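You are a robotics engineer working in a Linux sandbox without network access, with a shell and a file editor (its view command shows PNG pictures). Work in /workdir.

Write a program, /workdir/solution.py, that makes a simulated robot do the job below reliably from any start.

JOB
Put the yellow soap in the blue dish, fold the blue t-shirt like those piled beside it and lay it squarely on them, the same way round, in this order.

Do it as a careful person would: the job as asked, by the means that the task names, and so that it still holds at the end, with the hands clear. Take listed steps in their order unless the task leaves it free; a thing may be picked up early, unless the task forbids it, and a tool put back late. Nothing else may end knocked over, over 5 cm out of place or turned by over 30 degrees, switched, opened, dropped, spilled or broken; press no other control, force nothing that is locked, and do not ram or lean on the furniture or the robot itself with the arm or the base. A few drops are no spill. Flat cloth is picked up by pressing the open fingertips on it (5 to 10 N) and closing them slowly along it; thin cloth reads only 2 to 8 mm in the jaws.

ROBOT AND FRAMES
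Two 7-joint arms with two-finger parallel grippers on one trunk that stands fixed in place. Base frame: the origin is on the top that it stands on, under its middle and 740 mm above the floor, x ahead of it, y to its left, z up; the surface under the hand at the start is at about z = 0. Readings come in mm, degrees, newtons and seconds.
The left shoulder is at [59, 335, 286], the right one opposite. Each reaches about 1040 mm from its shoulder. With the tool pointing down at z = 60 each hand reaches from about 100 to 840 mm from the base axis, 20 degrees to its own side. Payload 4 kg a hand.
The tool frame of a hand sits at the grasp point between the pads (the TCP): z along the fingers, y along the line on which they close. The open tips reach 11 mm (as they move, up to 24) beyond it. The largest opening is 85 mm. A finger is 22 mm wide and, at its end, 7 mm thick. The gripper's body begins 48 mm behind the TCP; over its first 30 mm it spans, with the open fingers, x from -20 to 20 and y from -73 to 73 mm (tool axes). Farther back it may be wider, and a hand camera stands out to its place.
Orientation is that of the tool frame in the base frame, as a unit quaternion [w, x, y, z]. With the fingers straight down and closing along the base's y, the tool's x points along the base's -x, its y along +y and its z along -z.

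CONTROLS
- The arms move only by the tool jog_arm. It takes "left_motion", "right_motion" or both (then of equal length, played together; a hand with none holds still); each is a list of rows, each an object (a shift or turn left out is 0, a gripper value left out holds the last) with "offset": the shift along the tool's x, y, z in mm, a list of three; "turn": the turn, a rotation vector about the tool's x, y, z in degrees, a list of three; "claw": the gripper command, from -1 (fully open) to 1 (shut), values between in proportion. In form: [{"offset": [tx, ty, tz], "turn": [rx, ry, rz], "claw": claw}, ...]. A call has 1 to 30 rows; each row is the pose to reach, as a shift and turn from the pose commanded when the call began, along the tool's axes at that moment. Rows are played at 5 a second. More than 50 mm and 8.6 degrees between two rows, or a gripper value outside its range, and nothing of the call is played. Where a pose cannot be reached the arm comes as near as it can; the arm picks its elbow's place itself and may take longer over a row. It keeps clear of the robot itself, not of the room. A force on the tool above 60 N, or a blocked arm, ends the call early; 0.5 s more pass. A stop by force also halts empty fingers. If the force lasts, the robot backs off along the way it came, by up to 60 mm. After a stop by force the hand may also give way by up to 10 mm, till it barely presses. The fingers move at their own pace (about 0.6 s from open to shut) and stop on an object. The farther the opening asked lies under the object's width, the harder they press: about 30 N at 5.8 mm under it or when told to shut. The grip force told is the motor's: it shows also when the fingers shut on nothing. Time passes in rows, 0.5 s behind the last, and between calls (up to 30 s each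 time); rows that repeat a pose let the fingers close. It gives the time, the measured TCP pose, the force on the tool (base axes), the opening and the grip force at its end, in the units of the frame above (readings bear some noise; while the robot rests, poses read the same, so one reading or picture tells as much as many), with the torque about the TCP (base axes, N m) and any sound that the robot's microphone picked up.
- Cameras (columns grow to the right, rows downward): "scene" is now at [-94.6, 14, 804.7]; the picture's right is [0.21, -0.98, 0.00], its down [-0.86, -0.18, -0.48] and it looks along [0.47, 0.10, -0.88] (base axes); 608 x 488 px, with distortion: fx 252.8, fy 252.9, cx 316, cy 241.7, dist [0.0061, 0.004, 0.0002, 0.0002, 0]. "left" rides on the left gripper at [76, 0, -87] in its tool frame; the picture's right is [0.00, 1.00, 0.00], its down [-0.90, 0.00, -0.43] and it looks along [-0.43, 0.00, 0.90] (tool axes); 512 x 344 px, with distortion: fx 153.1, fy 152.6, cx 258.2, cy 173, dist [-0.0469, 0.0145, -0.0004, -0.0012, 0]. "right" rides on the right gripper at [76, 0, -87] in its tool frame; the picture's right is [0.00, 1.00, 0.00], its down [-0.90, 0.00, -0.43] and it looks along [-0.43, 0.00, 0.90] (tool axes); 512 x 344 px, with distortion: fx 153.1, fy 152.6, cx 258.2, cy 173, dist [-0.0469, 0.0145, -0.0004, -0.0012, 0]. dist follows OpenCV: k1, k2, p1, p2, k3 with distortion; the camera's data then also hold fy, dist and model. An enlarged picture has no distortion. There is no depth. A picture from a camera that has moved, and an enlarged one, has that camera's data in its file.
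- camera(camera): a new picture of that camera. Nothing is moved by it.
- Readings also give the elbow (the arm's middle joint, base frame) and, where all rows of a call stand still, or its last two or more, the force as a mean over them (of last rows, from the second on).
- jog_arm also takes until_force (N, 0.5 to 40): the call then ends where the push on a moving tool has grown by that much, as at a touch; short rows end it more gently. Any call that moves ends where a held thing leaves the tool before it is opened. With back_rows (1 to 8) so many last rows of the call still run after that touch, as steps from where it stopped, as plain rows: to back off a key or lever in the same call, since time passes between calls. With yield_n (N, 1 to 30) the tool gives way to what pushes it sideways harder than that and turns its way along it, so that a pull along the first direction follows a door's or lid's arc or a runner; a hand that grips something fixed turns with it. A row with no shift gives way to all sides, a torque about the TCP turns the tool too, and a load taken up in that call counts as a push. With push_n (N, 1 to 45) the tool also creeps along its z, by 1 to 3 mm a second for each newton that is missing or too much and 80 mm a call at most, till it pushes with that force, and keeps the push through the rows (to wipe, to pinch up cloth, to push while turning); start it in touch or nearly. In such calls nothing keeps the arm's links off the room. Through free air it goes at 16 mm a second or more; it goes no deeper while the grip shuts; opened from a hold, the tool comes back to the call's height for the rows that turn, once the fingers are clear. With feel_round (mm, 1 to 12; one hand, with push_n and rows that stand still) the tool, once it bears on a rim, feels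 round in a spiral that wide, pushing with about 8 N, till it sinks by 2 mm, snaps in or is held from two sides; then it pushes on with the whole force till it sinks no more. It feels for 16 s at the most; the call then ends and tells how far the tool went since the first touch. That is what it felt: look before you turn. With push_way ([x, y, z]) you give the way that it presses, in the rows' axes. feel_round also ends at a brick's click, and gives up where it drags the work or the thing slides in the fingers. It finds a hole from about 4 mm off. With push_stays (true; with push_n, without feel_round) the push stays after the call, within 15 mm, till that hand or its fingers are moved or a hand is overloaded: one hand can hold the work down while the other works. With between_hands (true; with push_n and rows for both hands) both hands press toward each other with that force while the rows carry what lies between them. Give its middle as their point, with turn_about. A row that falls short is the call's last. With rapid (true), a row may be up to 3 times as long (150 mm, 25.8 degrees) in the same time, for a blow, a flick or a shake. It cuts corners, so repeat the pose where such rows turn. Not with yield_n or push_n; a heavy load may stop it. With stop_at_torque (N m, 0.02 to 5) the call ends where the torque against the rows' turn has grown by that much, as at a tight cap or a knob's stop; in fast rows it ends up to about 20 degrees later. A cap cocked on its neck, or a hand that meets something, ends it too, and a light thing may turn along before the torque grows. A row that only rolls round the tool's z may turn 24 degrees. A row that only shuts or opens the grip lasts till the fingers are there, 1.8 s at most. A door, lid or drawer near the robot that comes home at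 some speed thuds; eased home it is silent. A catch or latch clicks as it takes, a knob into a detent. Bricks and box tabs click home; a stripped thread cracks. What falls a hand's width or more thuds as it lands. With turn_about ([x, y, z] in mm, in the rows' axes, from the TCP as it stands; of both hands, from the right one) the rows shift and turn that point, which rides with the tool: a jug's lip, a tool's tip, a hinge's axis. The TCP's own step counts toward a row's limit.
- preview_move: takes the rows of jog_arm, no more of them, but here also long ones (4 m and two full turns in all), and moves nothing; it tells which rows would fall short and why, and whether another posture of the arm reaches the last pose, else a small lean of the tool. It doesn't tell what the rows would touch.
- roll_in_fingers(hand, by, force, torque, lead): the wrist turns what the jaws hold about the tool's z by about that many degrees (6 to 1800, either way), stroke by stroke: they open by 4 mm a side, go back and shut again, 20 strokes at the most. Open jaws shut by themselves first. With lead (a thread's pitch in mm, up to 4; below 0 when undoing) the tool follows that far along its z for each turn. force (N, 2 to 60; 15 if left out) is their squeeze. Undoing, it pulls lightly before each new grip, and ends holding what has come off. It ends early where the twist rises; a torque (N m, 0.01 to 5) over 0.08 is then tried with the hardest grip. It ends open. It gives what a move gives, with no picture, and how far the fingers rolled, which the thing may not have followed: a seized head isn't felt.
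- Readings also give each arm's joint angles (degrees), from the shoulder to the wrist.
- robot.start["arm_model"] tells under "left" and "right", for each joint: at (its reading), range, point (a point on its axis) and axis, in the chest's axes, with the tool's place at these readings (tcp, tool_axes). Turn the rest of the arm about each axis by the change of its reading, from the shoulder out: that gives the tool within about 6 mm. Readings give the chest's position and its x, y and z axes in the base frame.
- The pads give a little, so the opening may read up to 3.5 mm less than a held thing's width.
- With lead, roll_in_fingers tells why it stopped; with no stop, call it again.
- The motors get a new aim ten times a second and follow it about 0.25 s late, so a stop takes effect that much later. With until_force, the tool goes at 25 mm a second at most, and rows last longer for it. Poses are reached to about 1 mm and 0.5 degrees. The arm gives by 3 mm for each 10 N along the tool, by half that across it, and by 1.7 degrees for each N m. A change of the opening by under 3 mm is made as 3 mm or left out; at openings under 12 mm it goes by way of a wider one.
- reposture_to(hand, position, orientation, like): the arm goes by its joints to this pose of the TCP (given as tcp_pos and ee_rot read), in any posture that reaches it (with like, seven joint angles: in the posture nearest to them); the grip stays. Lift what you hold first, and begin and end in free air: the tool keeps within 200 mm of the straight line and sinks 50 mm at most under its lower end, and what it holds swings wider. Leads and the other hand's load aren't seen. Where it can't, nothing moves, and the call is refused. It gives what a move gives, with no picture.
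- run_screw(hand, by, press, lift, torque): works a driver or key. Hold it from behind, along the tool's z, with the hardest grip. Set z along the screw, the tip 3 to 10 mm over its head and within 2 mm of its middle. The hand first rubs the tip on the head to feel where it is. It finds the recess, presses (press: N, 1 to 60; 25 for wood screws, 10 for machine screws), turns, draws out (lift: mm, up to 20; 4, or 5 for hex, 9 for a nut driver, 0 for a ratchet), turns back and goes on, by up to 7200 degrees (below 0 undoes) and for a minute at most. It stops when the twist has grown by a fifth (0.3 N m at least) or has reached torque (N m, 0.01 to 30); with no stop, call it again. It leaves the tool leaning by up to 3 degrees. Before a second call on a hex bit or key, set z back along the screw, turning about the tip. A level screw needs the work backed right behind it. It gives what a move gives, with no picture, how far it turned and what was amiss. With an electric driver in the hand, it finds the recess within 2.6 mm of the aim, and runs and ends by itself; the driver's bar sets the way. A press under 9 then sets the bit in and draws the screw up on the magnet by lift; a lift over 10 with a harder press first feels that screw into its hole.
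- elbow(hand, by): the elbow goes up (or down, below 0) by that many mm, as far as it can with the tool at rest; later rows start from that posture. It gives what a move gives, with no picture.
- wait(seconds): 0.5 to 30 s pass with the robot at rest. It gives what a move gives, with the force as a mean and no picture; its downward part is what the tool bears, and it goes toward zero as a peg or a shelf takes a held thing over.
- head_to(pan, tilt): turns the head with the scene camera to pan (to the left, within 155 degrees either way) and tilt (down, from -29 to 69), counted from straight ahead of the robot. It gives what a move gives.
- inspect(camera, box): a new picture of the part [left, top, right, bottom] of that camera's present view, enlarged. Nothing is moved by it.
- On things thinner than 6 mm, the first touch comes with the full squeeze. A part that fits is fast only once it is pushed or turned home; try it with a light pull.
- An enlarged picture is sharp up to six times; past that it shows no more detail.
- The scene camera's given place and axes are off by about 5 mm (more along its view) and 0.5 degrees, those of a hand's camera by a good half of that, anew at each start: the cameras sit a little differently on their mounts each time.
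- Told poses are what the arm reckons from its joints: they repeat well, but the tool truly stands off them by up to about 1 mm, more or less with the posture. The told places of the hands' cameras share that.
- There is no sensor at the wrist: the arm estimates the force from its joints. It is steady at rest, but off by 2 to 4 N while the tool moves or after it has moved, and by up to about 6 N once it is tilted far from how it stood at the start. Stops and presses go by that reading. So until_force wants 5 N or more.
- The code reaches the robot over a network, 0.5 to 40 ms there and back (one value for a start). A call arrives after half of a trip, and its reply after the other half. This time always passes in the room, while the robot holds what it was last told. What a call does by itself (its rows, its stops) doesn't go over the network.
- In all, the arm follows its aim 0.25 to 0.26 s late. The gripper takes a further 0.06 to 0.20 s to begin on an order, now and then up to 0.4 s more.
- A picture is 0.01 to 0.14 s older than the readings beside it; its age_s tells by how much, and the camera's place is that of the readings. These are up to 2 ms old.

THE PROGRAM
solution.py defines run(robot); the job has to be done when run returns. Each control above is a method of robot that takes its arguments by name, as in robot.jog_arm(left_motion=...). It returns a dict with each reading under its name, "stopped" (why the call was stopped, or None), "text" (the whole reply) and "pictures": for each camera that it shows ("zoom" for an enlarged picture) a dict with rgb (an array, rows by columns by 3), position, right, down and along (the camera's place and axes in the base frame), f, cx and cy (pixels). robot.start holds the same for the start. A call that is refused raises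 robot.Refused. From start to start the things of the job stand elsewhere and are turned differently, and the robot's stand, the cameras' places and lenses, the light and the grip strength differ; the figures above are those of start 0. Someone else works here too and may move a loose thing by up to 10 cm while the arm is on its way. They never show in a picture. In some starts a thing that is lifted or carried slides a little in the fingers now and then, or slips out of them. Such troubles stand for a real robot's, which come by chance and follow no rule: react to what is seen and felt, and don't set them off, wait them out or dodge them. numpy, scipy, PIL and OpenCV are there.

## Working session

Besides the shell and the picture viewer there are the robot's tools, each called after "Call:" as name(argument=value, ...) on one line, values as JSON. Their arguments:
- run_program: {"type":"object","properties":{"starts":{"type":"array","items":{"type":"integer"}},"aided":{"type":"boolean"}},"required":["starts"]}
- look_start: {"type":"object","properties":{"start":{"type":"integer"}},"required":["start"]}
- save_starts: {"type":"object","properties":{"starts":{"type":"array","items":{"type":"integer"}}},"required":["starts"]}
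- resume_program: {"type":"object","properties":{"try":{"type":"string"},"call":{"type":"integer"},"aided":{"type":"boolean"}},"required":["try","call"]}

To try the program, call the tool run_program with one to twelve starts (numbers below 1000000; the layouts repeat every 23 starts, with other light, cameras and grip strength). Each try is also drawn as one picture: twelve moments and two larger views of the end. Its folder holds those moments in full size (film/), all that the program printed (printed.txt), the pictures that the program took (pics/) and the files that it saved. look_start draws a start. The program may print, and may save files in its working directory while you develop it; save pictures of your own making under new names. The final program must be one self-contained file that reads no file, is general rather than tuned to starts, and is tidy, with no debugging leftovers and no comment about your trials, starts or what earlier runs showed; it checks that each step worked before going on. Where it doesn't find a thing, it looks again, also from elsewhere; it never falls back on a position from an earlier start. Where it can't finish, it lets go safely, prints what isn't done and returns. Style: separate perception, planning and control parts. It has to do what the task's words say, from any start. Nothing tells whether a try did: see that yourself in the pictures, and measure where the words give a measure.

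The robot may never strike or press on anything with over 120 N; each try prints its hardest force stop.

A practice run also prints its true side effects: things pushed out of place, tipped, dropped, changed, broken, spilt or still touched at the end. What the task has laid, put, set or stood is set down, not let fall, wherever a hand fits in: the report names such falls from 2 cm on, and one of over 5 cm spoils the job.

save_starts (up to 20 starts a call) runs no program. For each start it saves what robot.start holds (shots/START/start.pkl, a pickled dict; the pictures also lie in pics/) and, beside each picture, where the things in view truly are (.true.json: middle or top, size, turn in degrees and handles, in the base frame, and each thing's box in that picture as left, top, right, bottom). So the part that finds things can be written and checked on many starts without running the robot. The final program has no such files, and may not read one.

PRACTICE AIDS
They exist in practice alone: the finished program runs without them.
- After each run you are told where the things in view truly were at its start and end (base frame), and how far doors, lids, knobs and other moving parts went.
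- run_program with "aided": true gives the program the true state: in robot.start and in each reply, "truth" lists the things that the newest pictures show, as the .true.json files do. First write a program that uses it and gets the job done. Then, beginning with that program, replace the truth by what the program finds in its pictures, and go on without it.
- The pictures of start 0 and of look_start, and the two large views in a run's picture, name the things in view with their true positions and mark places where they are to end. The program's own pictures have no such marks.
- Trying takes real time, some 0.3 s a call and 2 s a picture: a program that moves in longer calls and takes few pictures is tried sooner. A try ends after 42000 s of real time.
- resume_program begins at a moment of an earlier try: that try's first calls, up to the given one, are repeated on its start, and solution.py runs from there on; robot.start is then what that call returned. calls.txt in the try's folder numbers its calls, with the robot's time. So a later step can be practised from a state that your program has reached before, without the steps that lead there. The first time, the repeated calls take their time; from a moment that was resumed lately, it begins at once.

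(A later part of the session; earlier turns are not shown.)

```bash
cd /workdir; cat solution.py | sed -n 1,420p
```

```text
"""Put the soap in the dish, fold the t-shirt and lay it on the pile.

The parts, in order: geometry, perception, planning, control, and the steps of the job.
Lengths are in mm and angles in degrees, in the base frame; the table top is z = 0.
"""
import contextlib
import itertools
import math
from dataclasses import dataclass, replace

import cv2
import numpy as np
from scipy.spatial.transform import Rotation

HANDS = ('left', 'right')
SIDE = {'left': 1, 'right': -1}
OTHER = {'left': 'right', 'right': 'left'}
FULL_OPENING = 85.0


class Failure(Exception):
    """A step of the job cannot be done."""


# ======================================================================== geometry

UP = np.array([0.0, 0.0, 1.0])


def flat(point):
    return np.array([point[0], point[1], 0.0])


def unit(vector):
    return np.asarray(vector, float) / np.linalg.norm(vector)


def heading(angle):
    return np.array([math.cos(math.radians(angle)), math.sin(math.radians(angle)), 0.0])


def azimuth(vector):
    return math.degrees(math.atan2(vector[1], vector[0]))


def wrap(angle, period=360.0):
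    return (angle + period / 2) % period - period / 2


def turn(axis, angle):
    return Rotation.from_rotvec(np.asarray(axis, float) * angle, degrees=True)


@dataclass
class Frame:
    """Axes on the table: u runs along the yaw and v to the left of it."""
    origin: np.ndarray
    yaw: float

    @property
    def along(self):
        return heading(self.yaw)

    @property
    def across(self):
        return heading(self.yaw + 90)

    def point(self, u, v, z=0.0):
        return flat(self.origin) + u * self.along + v * self.across + z * UP

    def local(self, points):
        return (np.asarray(points)[..., :2] - self.origin[:2]) @ np.array([self.along[:2], self.across[:2]]).T

    def extents(self, points):
        """The least and the greatest (u, v) of the points."""
        return np.percentile(self.local(points), [0, 100], axis=0)


@dataclass
class Box(Frame):
    """A rectangle about the origin, with the height of its top."""
    length: float = 0.0
    width: float = 0.0
    top: float = 0.0

    def outside(self, points):
        """How far the points lie outside the rectangle; negative inside it."""
        return (np.abs(self.local(points)) - [self.length / 2, self.width / 2]).max(axis=-1)

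    def facing(self, yaw):
        """The same rectangle, its axis reversed if that brings it nearer to this yaw."""
        return replace(self, yaw=yaw + wrap(self.yaw - yaw, 180))


@dataclass
class Pose:
    """A pose of the TCP, with the opening to ask for (None keeps the last)."""
    position: np.ndarray
    rotation: Rotation
    opening: float = None

    def shifted(self, shift, opening=None):
        return Pose(self.position + shift, self.rotation, self.opening if opening is None else opening)

    def angle_to(self, other):
        return math.degrees((self.rotation.inv() * other.rotation).magnitude())

    def flipped(self):
        """The same grip with the two fingers exchanged."""
        return replace(self, rotation=self.rotation * turn(UP, 180))


def fingertip_pose(tip, closing, opening, pointing=-UP):
    """The pose that has the middle of the fingertips at `tip`, closing along `closing`."""
    x = unit(np.cross(closing, pointing))
    rotation = Rotation.from_matrix(np.array([x, np.cross(pointing, x), pointing]).T)
    beyond_tcp = 24.3 - 13.3 * (opening / FULL_OPENING) ** 2.2
    return Pose(tip - beyond_tcp * pointing, rotation, opening)


def in_steps(starts, paths, step, step_turn=8.0):
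    """Cut the hands' paths (equally many poses each) into rows that are played together."""
    rows = {hand: [] for hand in paths}
    now = dict(starts)
    for goals in zip(*paths.values()):
        legs = {hand: (goal, goal.position - now[hand].position,
                       (now[hand].rotation.inv() * goal.rotation).as_rotvec(degrees=True))
                for hand, goal in zip(paths, goals)}
        count = max(1, *(math.ceil(max(np.linalg.norm(shift) / step, np.linalg.norm(twist) / step_turn))
                         for _, shift, twist in legs.values()))
        for hand, (goal, shift, twist) in legs.items():
            rows[hand] += [Pose(now[hand].position + shift * k / count,
                                now[hand].rotation * turn(twist, k / count), goal.opening)
                           for k in range(1, count + 1)]
            now[hand] = goal
    return rows


# ======================================================================== perception

CELL = 2.0
VIEW_REACH = 560.0
ABOVE_FINGERS, WHOLE_PICTURE = 0.12, 0.9
RED = 0.14
SOAP_TOP, DISH_TOP, PACKET_TOP, PILE_GUESS, PILE_EDGE = 26.0, 18.0, 20.0, 40.0, 10.0
CORNER_MARGIN, CUFF_MARGIN = 20.0, 42.0
EDGE_TOLERANCE, STICKING_OUT = 25.0, 15.0


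def disc(radius):
    size = 2 * round(radius / CELL) + 1
    return cv2.getStructuringElement(cv2.MORPH_ELLIPSE, (size, size))


def grow(mask, radius):
    return cv2.dilate(mask.astype(np.uint8), disc(radius)) > 0


def drop_thin(mask, radius):
    return cv2.morphologyEx(mask.astype(np.uint8), cv2.MORPH_OPEN, disc(radius)) > 0


@dataclass
class Patch:
    """A connected part of a top view: its cells, its outline on the table, and whether all of it is in view."""
    mask: np.ndarray
    outline: np.ndarray
    whole: bool

    @property
    def area(self):
        return self.mask.sum() * CELL ** 2

    def box(self, top=0.0):
        """The smallest rectangle round it, with the long side as its axis."""
        centre, (length, width), yaw = cv2.minAreaRect(self.outline.astype(np.float32))
        if length < width:
            length, width, yaw = width, length, yaw + 90
        return Box(flat(centre), yaw, length + CELL, width + CELL, top)


@dataclass
class Sighting:
    box: Box
    patch: Patch
    view: 'TopView'


class TopView:
    """A picture laid on a level plane, without the robot's own parts: the balls, and the rows below `free_to`."""

    def __init__(self, picture, balls, height, free_to=ABOVE_FINGERS):
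        self.picture, self.balls, self.height, self.free_to = picture, balls, height, free_to
        camera = np.asarray(picture['position'], float)
        self.corner = camera[:2] - VIEW_REACH
        steps = np.arange(0, 2 * VIEW_REACH, CELL)
        self.cells = np.stack(np.meshgrid(steps, steps), axis=-1) + self.corner
        rays = np.dstack([self.cells, np.full(self.cells.shape[:2], height)]) - camera
        depth = np.maximum(rays @ picture['along'], 1.0)
        x, y = rays @ picture['right'] / depth, rays @ picture['down'] / depth
        k1, k2, p1, p2, k3 = picture['dist']
        r2 = x * x + y * y
        radial = 1 + r2 * (k1 + r2 * (k2 + r2 * k3))
        column = picture['cx'] + picture['f'] * (x * radial + 2 * p1 * x * y + p2 * (r2 + 2 * x * x))
        row = picture['cy'] + picture['fy'] * (y * radial + p1 * (r2 + 2 * y * y) + 2 * p2 * x * y)
        seen = ((r2 < 4) & (y < free_to) & (row >= 0) & (column >= 0)
                & (column <= picture['rgb'].shape[1] - 1)).astype(np.uint8)
        for ball, radius in balls:
            if ball[2] < camera[2] - 2 * radius:
                scale = (camera[2] - height) / (camera[2] - ball[2])
                centre = (camera[:2] + (ball - camera)[:2] * scale - self.corner) / CELL
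                cv2.circle(seen, tuple(round(c) for c in centre), round(radius * scale / CELL), 0, -1)
        self.seen = cv2.copyMakeBorder(seen[1:-1, 1:-1], 1, 1, 1, 1, cv2.BORDER_CONSTANT, value=0) > 0
        smooth = cv2.GaussianBlur(picture['rgb'].astype(np.float32), (0, 0), 0.7) + 4
        self.red, self.green, self.blue = cv2.split(cv2.remap(
            smooth, np.float32(column), np.float32(row), cv2.INTER_LINEAR, borderMode=cv2.BORDER_REPLICATE))
        self.greenness, self.blueness = np.log(self.green / self.red), np.log(self.blue / self.red)
        self.redness = self.blueness - 2 * self.greenness

    def at(self, height):
        return TopView(self.picture, self.balls, height, self.free_to)

    def patches(self, mask, least_area):
        """The connected parts of the mask with their holes filled, the largest first."""
        contours, _ = cv2.findContours((mask & self.seen).astype(np.uint8), cv2.RETR_EXTERNAL, cv2.CHAIN_APPROX_NONE)
        unseen, found = grow(~self.seen, 4), []
        for contour in sorted(contours, key=cv2.contourArea, reverse=True):
            if cv2.contourArea(contour) * CELL ** 2 >= least_area:
                filled = cv2.drawContours(np.zeros(mask.shape, np.uint8), [contour], -1, 1, -1) > 0
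                found.append(Patch(filled, contour[:, 0] * CELL + self.corner, not (filled & unseen).any()))
        return found

    def sharpen(self, patch, feature, margin=8.0):
        """Move the outline to where the feature is halfway between the patch and its surroundings."""
        near = grow(patch.mask, margin)
        around = grow(near, 10) & ~near & self.seen
        if not around.any():
            return patch
        level = (np.median(feature[patch.mask]) + np.median(feature[around])) / 2
        core = ~grow(~patch.mask, margin)
        return (self.patches(drop_thin(core | near & (feature > level), 2), patch.area / 3) or [patch])[0]


def fit_box(patch, yaw, top=0.0):
    """The rectangle along whose sides most of the outline runs, starting from about this yaw."""
    points = patch.outline
    for _ in range(4):
        frame = Frame(flat(points.mean(axis=0)), yaw)
        local = frame.local(points)
        low, high = np.percentile(local, [4, 96], axis=0)
        middle, half = (low + high) / 2, (high - low) / 2
        sides, slopes, weights = np.zeros((2, 2)), [], []
        for axis, end in itertools.product((0, 1), (0, 1)):
            run, level = local[:, 1 - axis] - middle[1 - axis], local[:, axis]
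            on_side = (np.abs(run) < 0.8 * half[1 - axis]) & ((level > middle[axis]) == end)
            run, level = run[on_side], level[on_side]
            slope, sides[axis, end] = fit_line(run, level)
            slopes.append(slope if axis else -slope)
            weights.append(half[1 - axis] ** 2 / (2 + np.std(level - slope * run) ** 2))
        yaw += math.degrees(np.average(slopes, weights=weights))
    return Box(frame.point(*sides.mean(axis=1)), frame.yaw, *(sides[:, 1] - sides[:, 0] + CELL), top)


def fit_packet(patch, yaw):
    """The rectangle of a folded shirt, its axis the one of its four that is nearest to this yaw."""
    return fit_box(patch, yaw + wrap(patch.box().yaw - yaw, 90), PACKET_TOP)


def fit_line(x, y):
    """Slope and intercept of a line that outliers hardly move."""
    if len(np.unique(x)) < 3:
        raise Failure('an edge could not be made out')
    weights = np.ones(len(x))
    for _ in range(8):
        slope, intercept = np.polyfit(x, y, 1, w=weights)
        weights = 1 / np.sqrt(np.maximum(np.abs(y - slope * x - intercept), 1.0))
    return slope, intercept


def find_pile(view):
    """The pile's top shirt; its axis runs from the collar to the folded edge, next to which the print lies."""
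    for patch in view.patches(drop_thin(view.redness > RED, 4), 12000):
        level = np.percentile(view.redness[patch.mask], 60)
        hull = cv2.convexHull(np.argwhere(patch.mask)[:, ::-1].astype(np.int32))
        filled = cv2.fillConvexPoly(np.zeros(patch.mask.shape, np.uint8), hull, 1) > 0
        patch = view.patches(filled, 0)[0]
        box = patch.box()
        if not (130 < box.width and box.length < 330 and patch.area > 0.7 * box.length * box.width):
            continue
        print_cells = view.cells[drop_thin(filled & (view.redness < 0.2 * level), 14)]
        if len(print_cells) * CELL ** 2 > 1200:
            to_print = azimuth(print_cells.mean(axis=0) - box.origin[:2])
            return Sighting(fit_box(patch, to_print + wrap(box.yaw - to_print, 90), view.height), patch, view)
    return None


def find_dish(view):
    """The small, deep blue thing. What lies in it makes it paler."""
    for least in (0.1, 0.4):
        blue = (view.blueness > least) & (view.greenness > least / 2) & (view.blue > 30)
        for patch in view.patches(drop_thin(blue, 2), 1500):
            box = patch.box()
            deep_blue = (view.blueness[patch.mask] > 0.5).sum() * CELL ** 2 > 200
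            if 55 < box.width and box.length < 190 and (deep_blue or patch.whole):
                patch = view.sharpen(patch, view.blue - view.red)
                return Sighting(patch.box(view.height), patch, view)
    return None


def find_soap(view):
    """The pale yellow bar, brighter than its surroundings. It is preferred to a shine in the dish, which is bluer."""
    pale = (view.greenness > -0.19) & (view.blueness < 0.02) & (view.green > np.median(view.green[view.seen]))
    bars = []
    for patch in view.patches(drop_thin(pale, 10), 1500):
        patch = view.sharpen(patch, view.green + view.red - np.maximum(4 * (view.blue - view.red), 0), 4)
        box, around = patch.box(view.height), grow(patch.mask, 24) & ~grow(patch.mask, 8) & view.seen
        if (25 < box.width < 72 and 45 < box.length < 115 and patch.area > 0.64 * box.length * box.width
                and around.any() and np.median(view.red[around]) < 0.87 * np.median(view.red[patch.mask])):
            bars.append(Sighting(box, patch, view))
    return min(bars, key=lambda bar: (not bar.patch.whole, np.median(view.blueness[bar.patch.mask])), default=None)


def soap_lies_in(dish):
    """Whether the bar shows inside the sighted dish, clear of its rim."""
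    soap = find_soap(dish.view.at(SOAP_TOP))
    return soap is not None and dish.box.outside(soap.patch.outline).max() < -2


def dish_is_at(view, dish):
    """Whether as much of the dish as is in view lies where it is expected."""
    free = view.seen & ~grow((view.greenness > -0.19) & (view.blueness < 0.2), 4)
    expected, blue = free & (dish.outside(view.cells) < 0), free & (view.blueness > 0.2) & (view.greenness > 0.1)
    blue &= dish.outside(view.cells) < 25
    return expected.sum() * CELL ** 2 > 2500 and (expected & blue).sum() > 0.78 * (expected | blue).sum()


def cloth_patch(view):
    """The light blue cloth."""
    bluish = (view.greenness > -0.04) & (view.blueness > -0.04) & view.seen
    if not bluish.any():
        return None
    bright = view.green > 0.4 * np.percentile(view.green[bluish], 80)
    patches = [patch for patch in view.patches(drop_thin(bluish & bright, 4), 15000)
               if np.median(view.blueness[patch.mask]) > 0.0]
    return view.sharpen(patches[0], np.where(bright, view.blue - view.red, -255), 6) if patches else None


def find_cloth(view):
    patch = cloth_patch(view)
    if patch is None:
        return None
    low, high = patch.outline.min(axis=0), patch.outline.max(axis=0)
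    return Sighting(Box(flat((low + high) / 2), 0.0, *(high - low)), patch, view)


@dataclass
class Edge:
    """A point on the cloth's edge, and the way out across it."""
    point: np.ndarray
    outward: np.ndarray


def mirror_axis(outline):
    """The yaw from the collar to the hem of a shirt that lies open."""
    points = outline[::6] - outline[::6].mean(axis=0)

    def mismatch(yaw):
        local = Frame(np.zeros(3), yaw).local(points)
        local[:, 1] -= (local[:, 1].min() + local[:, 1].max()) / 2
        return np.linalg.norm(local[:, None] - local * [1, -1], axis=-1).min(axis=1).mean()

    yaw = min(np.arange(0.0, 180, 3), key=mismatch)
    local = Frame(np.zeros(3), yaw).local(points)
    sleeves = local[[local[:, 1].argmin(), local[:, 1].argmax()], 0].mean()
    return wrap(yaw + (180 if sleeves > (local[:, 0].min() + local[:, 0].max()) / 2 else 0))


def side_edge(outline, frame, side):
    """The straight edge on this side (1 is left) of the body's lower half: a point on it near the hem, and its yaw."""
    u, v = frame.local(outline).T
    hem = np.percentile(u, 95)
    lower = (u < hem - 30) & (u > hem - 0.5 * (hem - u.min()))
    on_edge = lower & (side * (v - v[lower].mean()) > 0)
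    slope, level = fit_line(u[on_edge] - hem, v[on_edge])
    return Frame(frame.point(hem, level + side * CELL / 2), frame.yaw + math.degrees(math.atan(slope)))


def end_of(outline, frame, v, end=1):
    """The u at which the cloth ends ahead (or behind, with end = -1) on the line v."""
    local = frame.local(outline)
    nearest = np.abs(local[:, 1] - v)
    levels = end * local[nearest < nearest.min() + 10, 0]
    return end * (np.median(levels[levels > levels.max() - 20]) + CELL / 2)


def find_hem_corner(outline, yaw, side):
    """The side edge next to the hem."""
    edge = side_edge(outline, Frame(np.zeros(3), yaw), side)
    return Edge(edge.point(end_of(outline, edge, -side * 25) - CORNER_MARGIN, 0), side * edge.across)


def find_cuff(outline, yaw, side):
    """The cuff next to its upper corner, if a sleeve stands out on this side."""
    edge = side_edge(outline, Frame(np.zeros(3), yaw), side)
    local = edge.local(outline)
    tip = local[np.argmax(side * local[:, 1])]
    distance = np.linalg.norm(local - tip, axis=1)
    cuff, top = (local[(distance > 20) & (distance < 85) & (way * (local[:, 0] - tip[0]) > 5)] for way in (1, -1))
    if side * tip[1] < 40 or min(len(cuff), len(top)) < 10:
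        return None
    (slope, level), (top_slope, top_level) = fit_line(*cuff.T), fit_line(*top.T)
    corner = np.clip((top_level - level) / (slope - top_slope), tip[0] - 20, tip[0] + 20)
    along = unit(edge.along + slope * edge.across)
    return Edge(edge.point(corner, level + slope * corner + side * CELL / 2) + CUFF_MARGIN * along,
                side * np.cross(UP, along))


def find_swing(before, after, strip):
    """The angle by which the strip has swung about its hem between two views; 0 if its two edges do not agree.
```

```bash
cd /workdir; cat solution.py | sed -n 420,860p
```

```text
    The edges are compared a quarter of the length from the collar, which is two thirds of it from the hands.
    """
    edges = []
    for patch, side in itertools.product(map(cloth_patch, (before, after)), (1, -1)):
        if patch is None:
            return 0.0
        u, v = strip.local(patch.outline).T
        on_edge = (np.abs(u - u.min() - strip.length / 4) < 45) & (np.abs(side * v - strip.width / 2) < 40)
        if on_edge.sum() < 30:
            return 0.0
        edges.append(v[on_edge].mean())
    shifts = np.subtract(edges[2:], edges[:2])
    return -math.degrees(shifts.mean() / (strip.length * 2 / 3)) if np.ptp(shifts) < 14 else 0.0


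def shows_print(packet, shirt):
    """Whether the shirt's print lies on top, in the half ahead of the packet's middle."""
    view, mask = shirt.view, shirt.patch.mask
    cells = view.cells[drop_thin(mask & (view.blueness < np.median(view.blueness[mask]) - 0.2), 14)]
    return len(cells) * CELL ** 2 > 1200 and packet.local(cells.mean(axis=0))[0] > 0


def find_fault(shirt, pile):
    """What keeps the sighted shirt from lying neatly on the pile as it was sighted before, or None."""
    packet, outline = fit_packet(shirt.patch, pile.box.yaw), shirt.patch.outline
    if not shows_print(packet, shirt):
        return 'it does not lie the same way round as the others'
    if max(abs(packet.length - pile.box.length), abs(packet.width - pile.box.width)) > EDGE_TOLERANCE:
        return 'its size is not that of the others'
    if np.abs(pile.box.extents(outline) - pile.box.extents(pile.patch.outline)).max() > EDGE_TOLERANCE:
        return 'its edges are off those of the pile'
    without_collar = outline[packet.local(outline)[:, 0] > -packet.length / 2]
    return 'a part of it sticks out' if packet.outside(without_collar).max() > STICKING_OUT else None


# ======================================================================== planning: the arms

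UPPER_ARM, FOREARM, HAND_LENGTH = 420.8, 314.3, 309.6
CAMERA_OFFSET = np.array([76.0, 0.0, -87.0])
GRIPPER_BALLS = np.array([[0, 25, -65], [0, -25, -65], [76, 0, -95], [55, 0, -155], [0, 0, 0]])
BALL_RADII = np.array([50.0] * 5 + [46] * 8 + [42] * 7 + [44] * 5 + [40, 40, 32, 36, 22])
COLUMN, LINKS, WRIST_ON, CAMERA_BALLS = slice(0, 5), slice(5, 25), slice(20, None), slice(27, 29)
MAST, MAST_RADIUS = np.array([-30.0, 0.0]), 40.0
BACK_LIMIT = -150.0
SWIVELS = (-70, -50, -30, -10, 10, 30, 50, 70)
LIMIT_WEIGHTS = np.array([2, 3, 2, 8, 2, 3, 2])
TRAVEL_HEIGHT, SAFE_ROOM = 120.0, 20.0


def axis_turn(axis, angle):
    x, y, z = axis
    cross = np.array([[0, -z, y], [z, 0, -x], [-y, x, 0]])
    return np.eye(3) + math.sin(angle) * cross + (1 - math.cos(angle)) * cross @ cross


def euler_zyz(matrix, sign):
    return (math.atan2(sign * matrix[1, 2], sign * matrix[0, 2]), sign * math.acos(np.clip(matrix[2, 2], -1, 1)),
            math.atan2(sign * matrix[2, 1], -sign * matrix[2, 0]))


class Arm:
    """One arm's kinematics, and its shape as a string of balls."""

    def __init__(self, start, hand):
        model = start['arm_model'][hand]
        axes, chest = np.array(start['chest axes'], float).T, np.array(start['chest position'], float)
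        self.at, self.range = np.array(model['at']), np.array(model['range'])
        self.points = np.array(model['point']) @ axes.T + chest
        self.axes = np.array([unit(axes @ axis) for axis in model['axis']])
        self.tcp, self.tool = axes @ model['tcp'] + chest, axes @ np.array(model['tool_axes']).T
        self.shoulder = flat(self.points[0]) + UP * self.points[1][2]

    def forward(self, joints):
        """The TCP, the tool's axes, and a point and the axis of each joint."""
        rotation, shift, points, axes = np.eye(3), np.zeros(3), [], []
        for point, axis, angle in zip(self.points, self.axes, np.radians(joints - self.at)):
            points.append(rotation @ point + shift)
            axes.append(rotation @ axis)
            step = axis_turn(axis, angle)
            shift, rotation = shift + rotation @ (point - step @ point), rotation @ step
        return rotation @ self.tcp + shift, rotation @ self.tool, np.array(points), np.array(axes)

    def solve(self, joints, pose):
        """The joint angles for the pose that are nearest to the given ones, and whether they reach it."""
        joints, goal = np.array(joints, float), pose.rotation.as_matrix()
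        for _ in range(12):
            tcp, tool, points, axes = self.forward(joints)
            error = np.r_[(pose.position - tcp) / 300, Rotation.from_matrix(goal @ tool.T).as_rotvec()]
            if np.abs(error).max() < 1e-3:
                return joints, True
            jacobian = np.vstack([np.cross(axes, tcp - points).T / 300, axes.T])
            step = jacobian.T @ np.linalg.solve(jacobian @ jacobian.T + 1e-4 * np.eye(6), error)
            joints += np.degrees(step * min(1, 0.3 / np.abs(step).max()))
        return joints, False

    def posture(self, pose, swivel):
        """Joint angles for the pose, the elbow swung outward from straight up by `swivel`."""
        sense, tool = -self.axes[0][2], pose.rotation.as_matrix()
        to_wrist = pose.position - tool[:, 2] * HAND_LENGTH - self.shoulder
        line, span = unit(to_wrist), np.clip(np.linalg.norm(to_wrist), 200, UPPER_ARM + FOREARM - 1)
        bend = turn(line, -sense * swivel).apply(unit(UP - line * line[2]))
        ahead = (UPPER_ARM ** 2 - FOREARM ** 2 + span ** 2) / (2 * span)
        upper = (line * ahead + bend * math.sqrt(UPPER_ARM ** 2 - ahead ** 2)) / UPPER_ARM
        fore = (line * span - upper * UPPER_ARM) / FOREARM
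        hinge = unit(np.cross(upper, fore))
        q1, q2, q3 = euler_zyz(np.c_[np.cross(hinge, upper), hinge, upper], 1 if upper[:2] @ line[:2] > -0.25 else -1)
        wrist = np.c_[np.cross(hinge, fore), hinge, fore].T @ tool @ np.diag([-1.0, -1, 1])
        q5, q6, q7 = euler_zyz(wrist, 1 if abs(euler_zyz(wrist, 1)[0]) <= 1.7 else -1)
        q4 = math.acos(np.clip(upper @ fore, -1, 1))
        return self.solve(np.degrees([-sense * q1, q2, sense * q3, q4, sense * q5, q6, sense * q7]), pose)[0]

    def balls(self, joints):
        tcp, tool, points, _ = self.forward(joints)
        shoulder, elbow, wrist = points[1], points[3], points[5]
        return np.vstack([np.linspace(flat(shoulder), shoulder, 5), np.linspace(shoulder, elbow, 9)[1:],
                          np.linspace(elbow, wrist, 9)[1:-1], np.linspace(wrist, tcp - 110 * tool[:, 2], 5),
                          tcp + GRIPPER_BALLS @ tool.T])

    def sweep(self, joints, path):
        """Follow the path from these joint angles as the arm's controller would. Gives None where it cannot."""
        track, room = [], math.inf
        for pose in path:
            joints, reached = self.solve(joints, pose)
            track.append(joints)
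            to_limit = np.minimum(joints - self.range[:, 0], self.range[:, 1] - joints) * LIMIT_WEIGHTS
            room = min(room, to_limit.min())
            if room < -40 or not reached:
                return None
        balls = np.array([self.balls(joints) for joints in track])
        return Sweep(path, track, balls, min(room, room_around(balls)))

    def trip(self, joints, pose, goal):
        """The way to the start of the goal's sweep. The posture is changed on arrival, or first if that is safer."""
        path = self.swing(pose, goal.path[0])
        trips = []
        for known, order in ((joints, 1), (goal.joints[0], -1)):
            if sweep := self.sweep(known, path[::order]):
                track = sweep.joints[::order]
                changes = np.vstack([np.linspace(joints, track[0], 5), np.linspace(track[-1], goal.joints[0], 5)])
                balls = np.concatenate([sweep.balls, [self.balls(between) for between in changes]])
                trips.append(Sweep(path, track, balls, min(sweep.room, room_around(balls))))
                if trips[-1].room > SAFE_ROOM:
                    break
        blind = Sweep(path, [joints], np.array([self.balls(joints), goal.balls[0]]), -math.inf)
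        return max(trips, key=lambda trip: trip.room, default=blind)

    def polar(self, pose):
        """A pose as radius, azimuth and height about the shoulder, the tool's spin, and its lean (a vector)."""
        offset = pose.position - flat(self.shoulder)
        local = turn(UP, -azimuth(offset)) * pose.rotation
        fingers = local.apply(UP)
        lean = np.cross(-UP, fingers)
        lean *= math.degrees(math.acos(np.clip(-fingers[2], -1, 1))) / max(np.linalg.norm(lean), 1e-9)
        spin = azimuth((turn(lean, -1) * local).apply([1, 0, 0]))
        return np.r_[np.linalg.norm(offset[:2]), azimuth(offset), offset[2], spin, lean]

    def swing(self, start, goal):
        """A way through the air, round the shoulder, that keeps the last joint within its range."""
        first, last = self.polar(start), self.polar(goal)
        count = 2 + int(np.abs((last - first) / [38, 4.5, 38, 7, 7, 7, 7]).max())
        return [Pose(flat(self.shoulder) + radius * heading(angle) + max(height, TRAVEL_HEIGHT) * UP,
                     turn(UP, angle) * turn(lean, 1) * turn(UP, spin) * turn([1, 0, 0], 180), goal.opening)
                for radius, angle, height, spin, *lean in np.linspace(first, last, count)] + [goal]


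@dataclass
class Sweep:
    """A path, the joint angles and balls along it, and the least room left on the way."""
    path: list
    joints: list
    balls: np.ndarray
    room: float


def gap(first, second, first_part=slice(None), second_part=slice(None)):
    """The least room between two strings of balls, moment by moment."""
    distance = np.linalg.norm(first[..., first_part, None, :] - second[..., None, second_part, :], axis=-1)
    return (distance - BALL_RADII[first_part, None] - BALL_RADII[second_part]).min()


def room_around(balls):
    """The least room that an arm leaves to the table, the wall behind it, the head's mast and its own column."""
    to_mast = np.linalg.norm(balls[..., :2] - MAST, axis=-1) - BALL_RADII - MAST_RADIUS
    to_table, to_wall = balls[..., 2] - BALL_RADII, balls[..., 0] - BALL_RADII - BACK_LIMIT
    return min(to_mast.min(), to_wall.min(), to_table[:, LINKS].min(), to_table[:, CAMERA_BALLS].min(),
               gap(balls, balls, COLUMN, WRIST_ON))


def choose_postures(arms, joints, paths, may_flip=True):
    """For paths that are played together, the finger order and elbow of each arm that leave the most room."""
    options = []
    for hand, path in in_steps({hand: path[0] for hand, path in paths.items()}, paths, 60.0, 12.0).items():
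        arm = arms[hand]
        ways = [path, [pose.flipped() for pose in path]] if may_flip else [path]
        options.append([(sweep, 0.1 * abs(swivel - 10) + 0.03 * np.abs(sweep.joints[0] - joints[hand]).max())
                        for way in ways if abs(arm.polar(way[0])[3]) < 150
                        for swivel in SWIVELS if (sweep := arm.sweep(arm.posture(way[0], swivel), way))])
    best, best_score, best_room = None, -math.inf, -math.inf
    for (first, first_cost), (second, second_cost) in itertools.product(*options):
        room = min(first.room, second.room, gap(first.balls, second.balls))
        score = min(room, 60) - first_cost - second_cost
        if score > best_score:
            best, best_score, best_room = dict(zip(paths, (first, second))), score, room
    return best, best_room


def choose_trips(arms, joints, poses, sweeps):
    """The arms' ways to the starts of their sweeps, in the better order, and the room left between the arms."""
    trips = {hand: arms[hand].trip(joints[hand], poses[hand], sweeps[hand]) for hand in HANDS}
    rooms = {(first, second): min(gap(trips[first].balls, arms[second].balls(joints[second])),
                                  gap(trips[second].balls, sweeps[first].balls[0]))
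             for first, second in itertools.permutations(HANDS)}
    order = max(rooms, key=rooms.get)
    room = min(rooms[order], *(trip.room + SAFE_ROOM for trip in trips.values()))
    return {hand: trips[hand] for hand in order}, room


def camera_pose(arm, spot, height, facing=None):
    """The pose that has the hand's camera at this height, with the spot in the middle of its free view."""
    ahead = heading(azimuth(spot - arm.shoulder) if facing is None else facing)
    position = flat(spot) + (0.08 * height - CAMERA_OFFSET[0]) * ahead + (height + CAMERA_OFFSET[2]) * UP
    return Pose(position, turn(UP, azimuth(ahead)) * turn([1, 0, 0], 180), FULL_OPENING)


def rest_pose(arm):
    return camera_pose(arm, flat(arm.shoulder) + [380, 0.35 * arm.shoulder[1], 0], 320)


# ======================================================================== planning: the moves

@dataclass(frozen=True)
class Pinch:
    """How an edge of cloth is taken and put down."""
    opening: float      # of the fingers as they come down astride the edge
    inset: float        # of the inner finger from the edge
    thickness: float    # of the cloth under the inner finger
    tilt: float         # of the fingers, so that the outer one reaches the table and catches every layer
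    landing: float      # height of the fingertips over the support when they let go
    pitch: float        # of the fingers, back toward the cloth, when they let go
    release: tuple      # way ahead, rise and opening: the trailing finger lays the edge flat and leaves


WIPE = ((0, 0, 0), (0, 0, 16), (12, 0, 40), (45, 0, 40), (35, 20, 40), (35, 85, 40))
SLIP_OUT = ((0, 0, 0), (0, 0, 16), (12, 3, 40), (20, 10, 40), (45, 12, 40), (38, 30, 40), (38, 85, 40))
SIDE_PINCH = Pinch(opening=40, inset=28, thickness=3, tilt=4.5, landing=12, pitch=0, release=WIPE)
HEM_PINCH = Pinch(opening=52, inset=38, thickness=7, tilt=7, landing=24, pitch=0, release=WIPE)
PACKET_PINCH = Pinch(opening=54, inset=38, thickness=10, tilt=0, landing=18, pitch=30, release=SLIP_OUT)
HOVER = 100.0
CREASE_ALLOWANCE, HEM_TAPER = 0.5, 6.0
HEM_MARGIN, COLLAR_ROOM, HANDS_APART = 30.0, 128.0, 142.0
PACKET_MARGIN, PACKET_STUB, PACKET_LEAN, PACKET_DRAG = 36.0, 22.0, 28.0, 4.0
LAY_RISE, LAY_BULGE, LAY_CREEP = 15.0, 1.3, 4.0
PAST_COLUMN, OVER_PILE = 250.0, 30.0


@dataclass
class ClothPath:
    """One hand's poses for each stage of a move of cloth."""
    reach: list
    pinch: list
    lift: list
    carry: list
    release: list

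    def outline(self):
        return self.reach + self.lift + self.carry + self.release


def descent(touch):
    return [touch.shifted(HOVER * UP), touch.shifted(20 * UP), touch]


def edge_grip(edge, outward, pinch, fingers=-UP):
    """Come down astride the edge, and close slowly toward the inner finger."""
    lower_corner, tilt = 11 * np.linalg.norm(fingers[:2]), turn(np.cross(UP, outward), pinch.tilt)
    middle = flat(edge) + outward * (pinch.opening / 2 - pinch.inset) + (pinch.thickness + 2 + lower_corner) * UP
    touch = fingertip_pose(middle, tilt.apply(outward), pinch.opening, tilt.apply(fingers))
    openings = [pinch.opening, *np.linspace(pinch.opening, 13, round((pinch.opening - 9) / 4)), 0, 0, 0]
    shifts = np.linspace(0, pinch.opening / 2 - 2, len(openings) + 1)[1:]
    return descent(touch), [touch.shifted(-outward * shift, opening) for shift, opening in zip(shifts, openings)]


def plan_flap(edge, outward, crease, toward_flap, pinch, drag):
    """Take the edge, pull the cloth by `drag`, and lay the edge down at its mirror image across the crease."""
    reach, closing = edge_grip(edge, outward, pinch)
    held = flat(edge) - outward * pinch.inset + drag
    radius = (held - drag - crease) @ toward_flap
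    swing = 2 * wrap(azimuth(toward_flap) - azimuth(outward))
    lift = [fingertip_pose(held + shift + (pinch.thickness + 7) * UP, outward, 0) for shift in (-drag, 0)]
    carry = []
    for share in np.linspace(0, 1, 7)[1:]:
        cos, sin = math.cos(share * math.pi), math.sin(share * math.pi)
        slack = radius / (abs(cos) ** 1.3 + abs(sin) ** 1.3) ** (1 / 1.3)
        tip = held + toward_flap * (slack * cos - radius) + (pinch.landing + 0.9 * slack * sin) * UP
        back = turn(UP, swing * share).apply(outward)
        pitch = turn(np.cross(back, UP), pinch.pitch * share)
        carry.append(fingertip_pose(tip, pitch.apply(back), 0, pitch.apply(-UP)))
    release = [carry[-1].shifted(rise * UP - ahead * toward_flap, opening) for ahead, rise, opening in pinch.release]
    return ClothPath(reach, closing, lift, carry, release)


def plan_side_fold(hem_corner, cuff, crease, side, drag):
    """The hand on that side takes the hem's corner, and the other one reaches across for the sleeve.

    What lies folded already is left alone. The hem goes in a little farther, so that it will lie hidden.
    """
    outward = side * crease.across
    near = 'left' if outward[1] > 0 else 'right'
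    grips = {near: (hem_corner, crease.origin - HEM_TAPER * outward), OTHER[near]: (cuff, crease.origin)}
    return {hand: plan_flap(edge.point, edge.outward, line, outward, SIDE_PINCH, drag)
            for hand, (edge, line) in grips.items() if edge and (edge.point - line) @ outward > SIDE_PINCH.inset + 10}


def plan_hem_fold(strip, outline, swing=0.0):
    """Both hands take the hem, draw the collar away from the robot, and lay the hem on it.

    `swing` is the angle by which the strip has turned about the hands in being drawn.
    """
    collar, held = strip.local(outline)[:, 0].min(), strip.length / 2 - HEM_PINCH.inset
    drag = max(COLLAR_ROOM - strip.point(collar, 0)[0], 10) * strip.along
    swung = Frame(strip.point(held, 0), strip.yaw + swing)
    paths = {}
    for hand in HANDS:
        v = SIDE[hand] * max(strip.width / 2 - HEM_MARGIN, HANDS_APART / 2)
        hem = end_of(outline, strip, v)
        crease = swung.point((hem + collar) / 2 - held, v)
        paths[hand] = plan_flap(strip.point(hem, v), strip.along, crease, swung.along, HEM_PINCH, drag)
    return paths


def plan_turn(packet, goal, angle):
    """Open fingers come down on the packet's middle, and slide it to the goal as they turn."""
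    touch = fingertip_pose(packet.point(0, 0, packet.top), packet.across, FULL_OPENING)
    slide = [Pose(touch.position + flat(goal - packet.origin) * share, turn(UP, angle * share) * touch.rotation)
             for share in np.linspace(0, 1, 7)[1:]]
    return ClothPath(descent(touch), [], [], [touch] * 5 + slide, [slide[-1].shifted(HOVER * UP)])


def finger_way(frame, lean, pitch):
    """Fingers leaned from straight down toward the frame's left, and pitched toward its back."""
    lean, pitch = np.radians(lean), np.radians(pitch)
    return (np.multiply.outer(np.sin(lean), frame.across) - np.multiply.outer(np.cos(lean) * np.sin(pitch), frame.along)
            - np.multiply.outer(np.cos(lean) * np.cos(pitch), UP))


def reaching_pose(arms, hand, tip, frame, lean, pitch):
    """The hold on an edge across the frame that is nearest to this lean and pitch and within the arm's reach."""
    leans, pitches = (grid.ravel() for grid in np.meshgrid(np.arange(-74, 76, 2.0), np.arange(-50, 82, 2.0)))
    ways = finger_way(frame, leans, pitches)
    wrists = tip - (HAND_LENGTH + 24) * ways
    shoulder, other_column = arms[hand].shoulder, arms[OTHER[hand]].shoulder[:2]
    span = np.linalg.norm(wrists - shoulder, axis=1)
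    links = np.concatenate([np.linspace(tip - 90 * ways, wrists, 6), np.linspace(wrists, shoulder, 12)])
    to_column = np.linalg.norm(links[..., :2] - other_column, axis=-1).min(axis=0)
    lack = np.maximum([span - (UPPER_ARM + FOREARM - 25), 290 - span, 135 - to_column, tip[2] + 90 - wrists[:, 2]], 0)
    best = np.argmin(200 * lack.sum(axis=0) + (leans - lean) ** 2 + 0.4 * (pitches - pitch) ** 2)
    return fingertip_pose(tip, -turn(frame.across, pitches[best]).apply(frame.along), 0, ways[best])


def plan_lay(arms, hand, packet, outline, pile):
    """Lift the packet by the folded edge at its back, and lay it on the pile from the collar on.

    That turns it over. The hand that is farther from the pile leans, to reach past the other arm. Where it cannot
    pitch back as it should, it rises as it opens, so that its trailing finger does not drag the fold along.
    """
    pinch, pile_side = PACKET_PINCH, np.sign(pile.origin[1])
    lean = 0.0 if SIDE[hand] == pile_side else pile_side * PACKET_LEAN
    v = SIDE[hand] * (packet.width / 2 - PACKET_MARGIN)
    edge, hang = end_of(outline, packet, v, -1), packet.length - PACKET_STUB
    high, low = pile.top + hang + 35, pile.top + pinch.landing + 11 * math.sin(math.radians(abs(lean)))
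    first, last = -packet.length / 2 - PACKET_DRAG - LAY_CREEP, packet.length / 2 - PACKET_STUB - LAY_CREEP
    past_column = Frame(flat(arms['left'].shoulder) * [1, pile_side, 0] + [PAST_COLUMN, 0, 0],
                        packet.yaw + wrap(pile.yaw - packet.yaw) / 2)

    def held(frame, u, z, pitch=0.0):
        return reaching_pose(arms, hand, frame.point(u, v, z), frame, lean, pitch)

    reach, closing = edge_grip(packet.point(edge, v), -packet.along, pinch, finger_way(packet, lean, 0))
    lift, *carry = [held(packet, edge + pinch.inset + hang * ahead, z)
                    for ahead, z in ((0, 30), (0.15, 30 + 0.45 * hang), (0.3, 30 + 0.85 * hang), (0.3, high))]
    carry += [held(past_column, 0, high), held(pile, OVER_PILE, high), *[held(pile, first, high)] * 7]
    for share in np.linspace(0, 1, 7):
        height = pile.top + (low - pile.top) * share + (hang + LAY_RISE) * (1 - share ** LAY_BULGE)
        carry.append(held(pile, first + (last - first) * share, height, pinch.pitch * share))
    pitch_lost = math.sin(math.radians(pinch.pitch)) - carry[-1].rotation.apply([0, 1, 0])[2]
    release = [replace(held(pile, last + ahead, low + rise + pitch_lost * opening / 2, pinch.pitch), opening=opening)
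               for ahead, rise, opening in pinch.release]
    return ClothPath(reach, closing, [lift], carry, release)


SOAP_GRIP_HEIGHT, SOAP_LIFT = 6.0, 46.0


def soap_hold(box, height, width):
    """The hold on a bar of this width that lies as the box does, with the fingertips at this height."""
    return replace(fingertip_pose(box.point(0, 0, height), -box.across, width), opening=0)


def soap_lift(soap, dish, pile):
    """How far to lift the bar: little, but enough for the things on the way."""
    passes_pile = pile.outside(np.linspace(soap.origin, dish.origin, 20)).min() < soap.length / 2 + 15
    return max(SOAP_LIFT, passes_pile * (pile.top + 12))


# ======================================================================== control

MAX_ROWS = 30
POSTURE_TOLERANCE = 6.0
PINCH_PRESS, TURN_PRESS = 7.0, 10.0
OUT_OF_REACH = 'a pose was out of reach'


class Rig:
    """The robot's controls, in terms of poses in the base frame."""

    def __init__(self, robot):
        self.robot, self.readings = robot, robot.start
        self.arms = {hand: Arm(robot.start, hand) for hand in HANDS}
        self.camera_errors = {}

    def pose(self, hand):
        w, x, y, z = self.readings[hand + '_ee_rot']
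        return Pose(np.array(self.readings[hand + '_tcp_pos'], float), Rotation.from_quat([x, y, z, w]))

    def poses(self):
        return {hand: self.pose(hand) for hand in HANDS}

    def joints(self):
        return {hand: np.array(self.readings[hand + '_joint angles'], float) for hand in HANDS}

    def opening(self, hand):
        return self.readings[hand + '_grip_width']

    def view(self, hand, height):
        """What this hand's camera sees now, as a top view of the plane at this height."""
        balls = [ball for other, joints in self.joints().items()
                 for ball in list(zip(self.arms[other].balls(joints), BALL_RADII))[:20 if other == hand else None]]
        picture = self.robot.camera(camera=hand)['pictures'][hand]
        error = self.pose(hand).rotation.apply(self.camera_errors.get(hand, np.zeros(3)))
        return TopView({**picture, 'position': picture['position'] - error}, balls, height)
```

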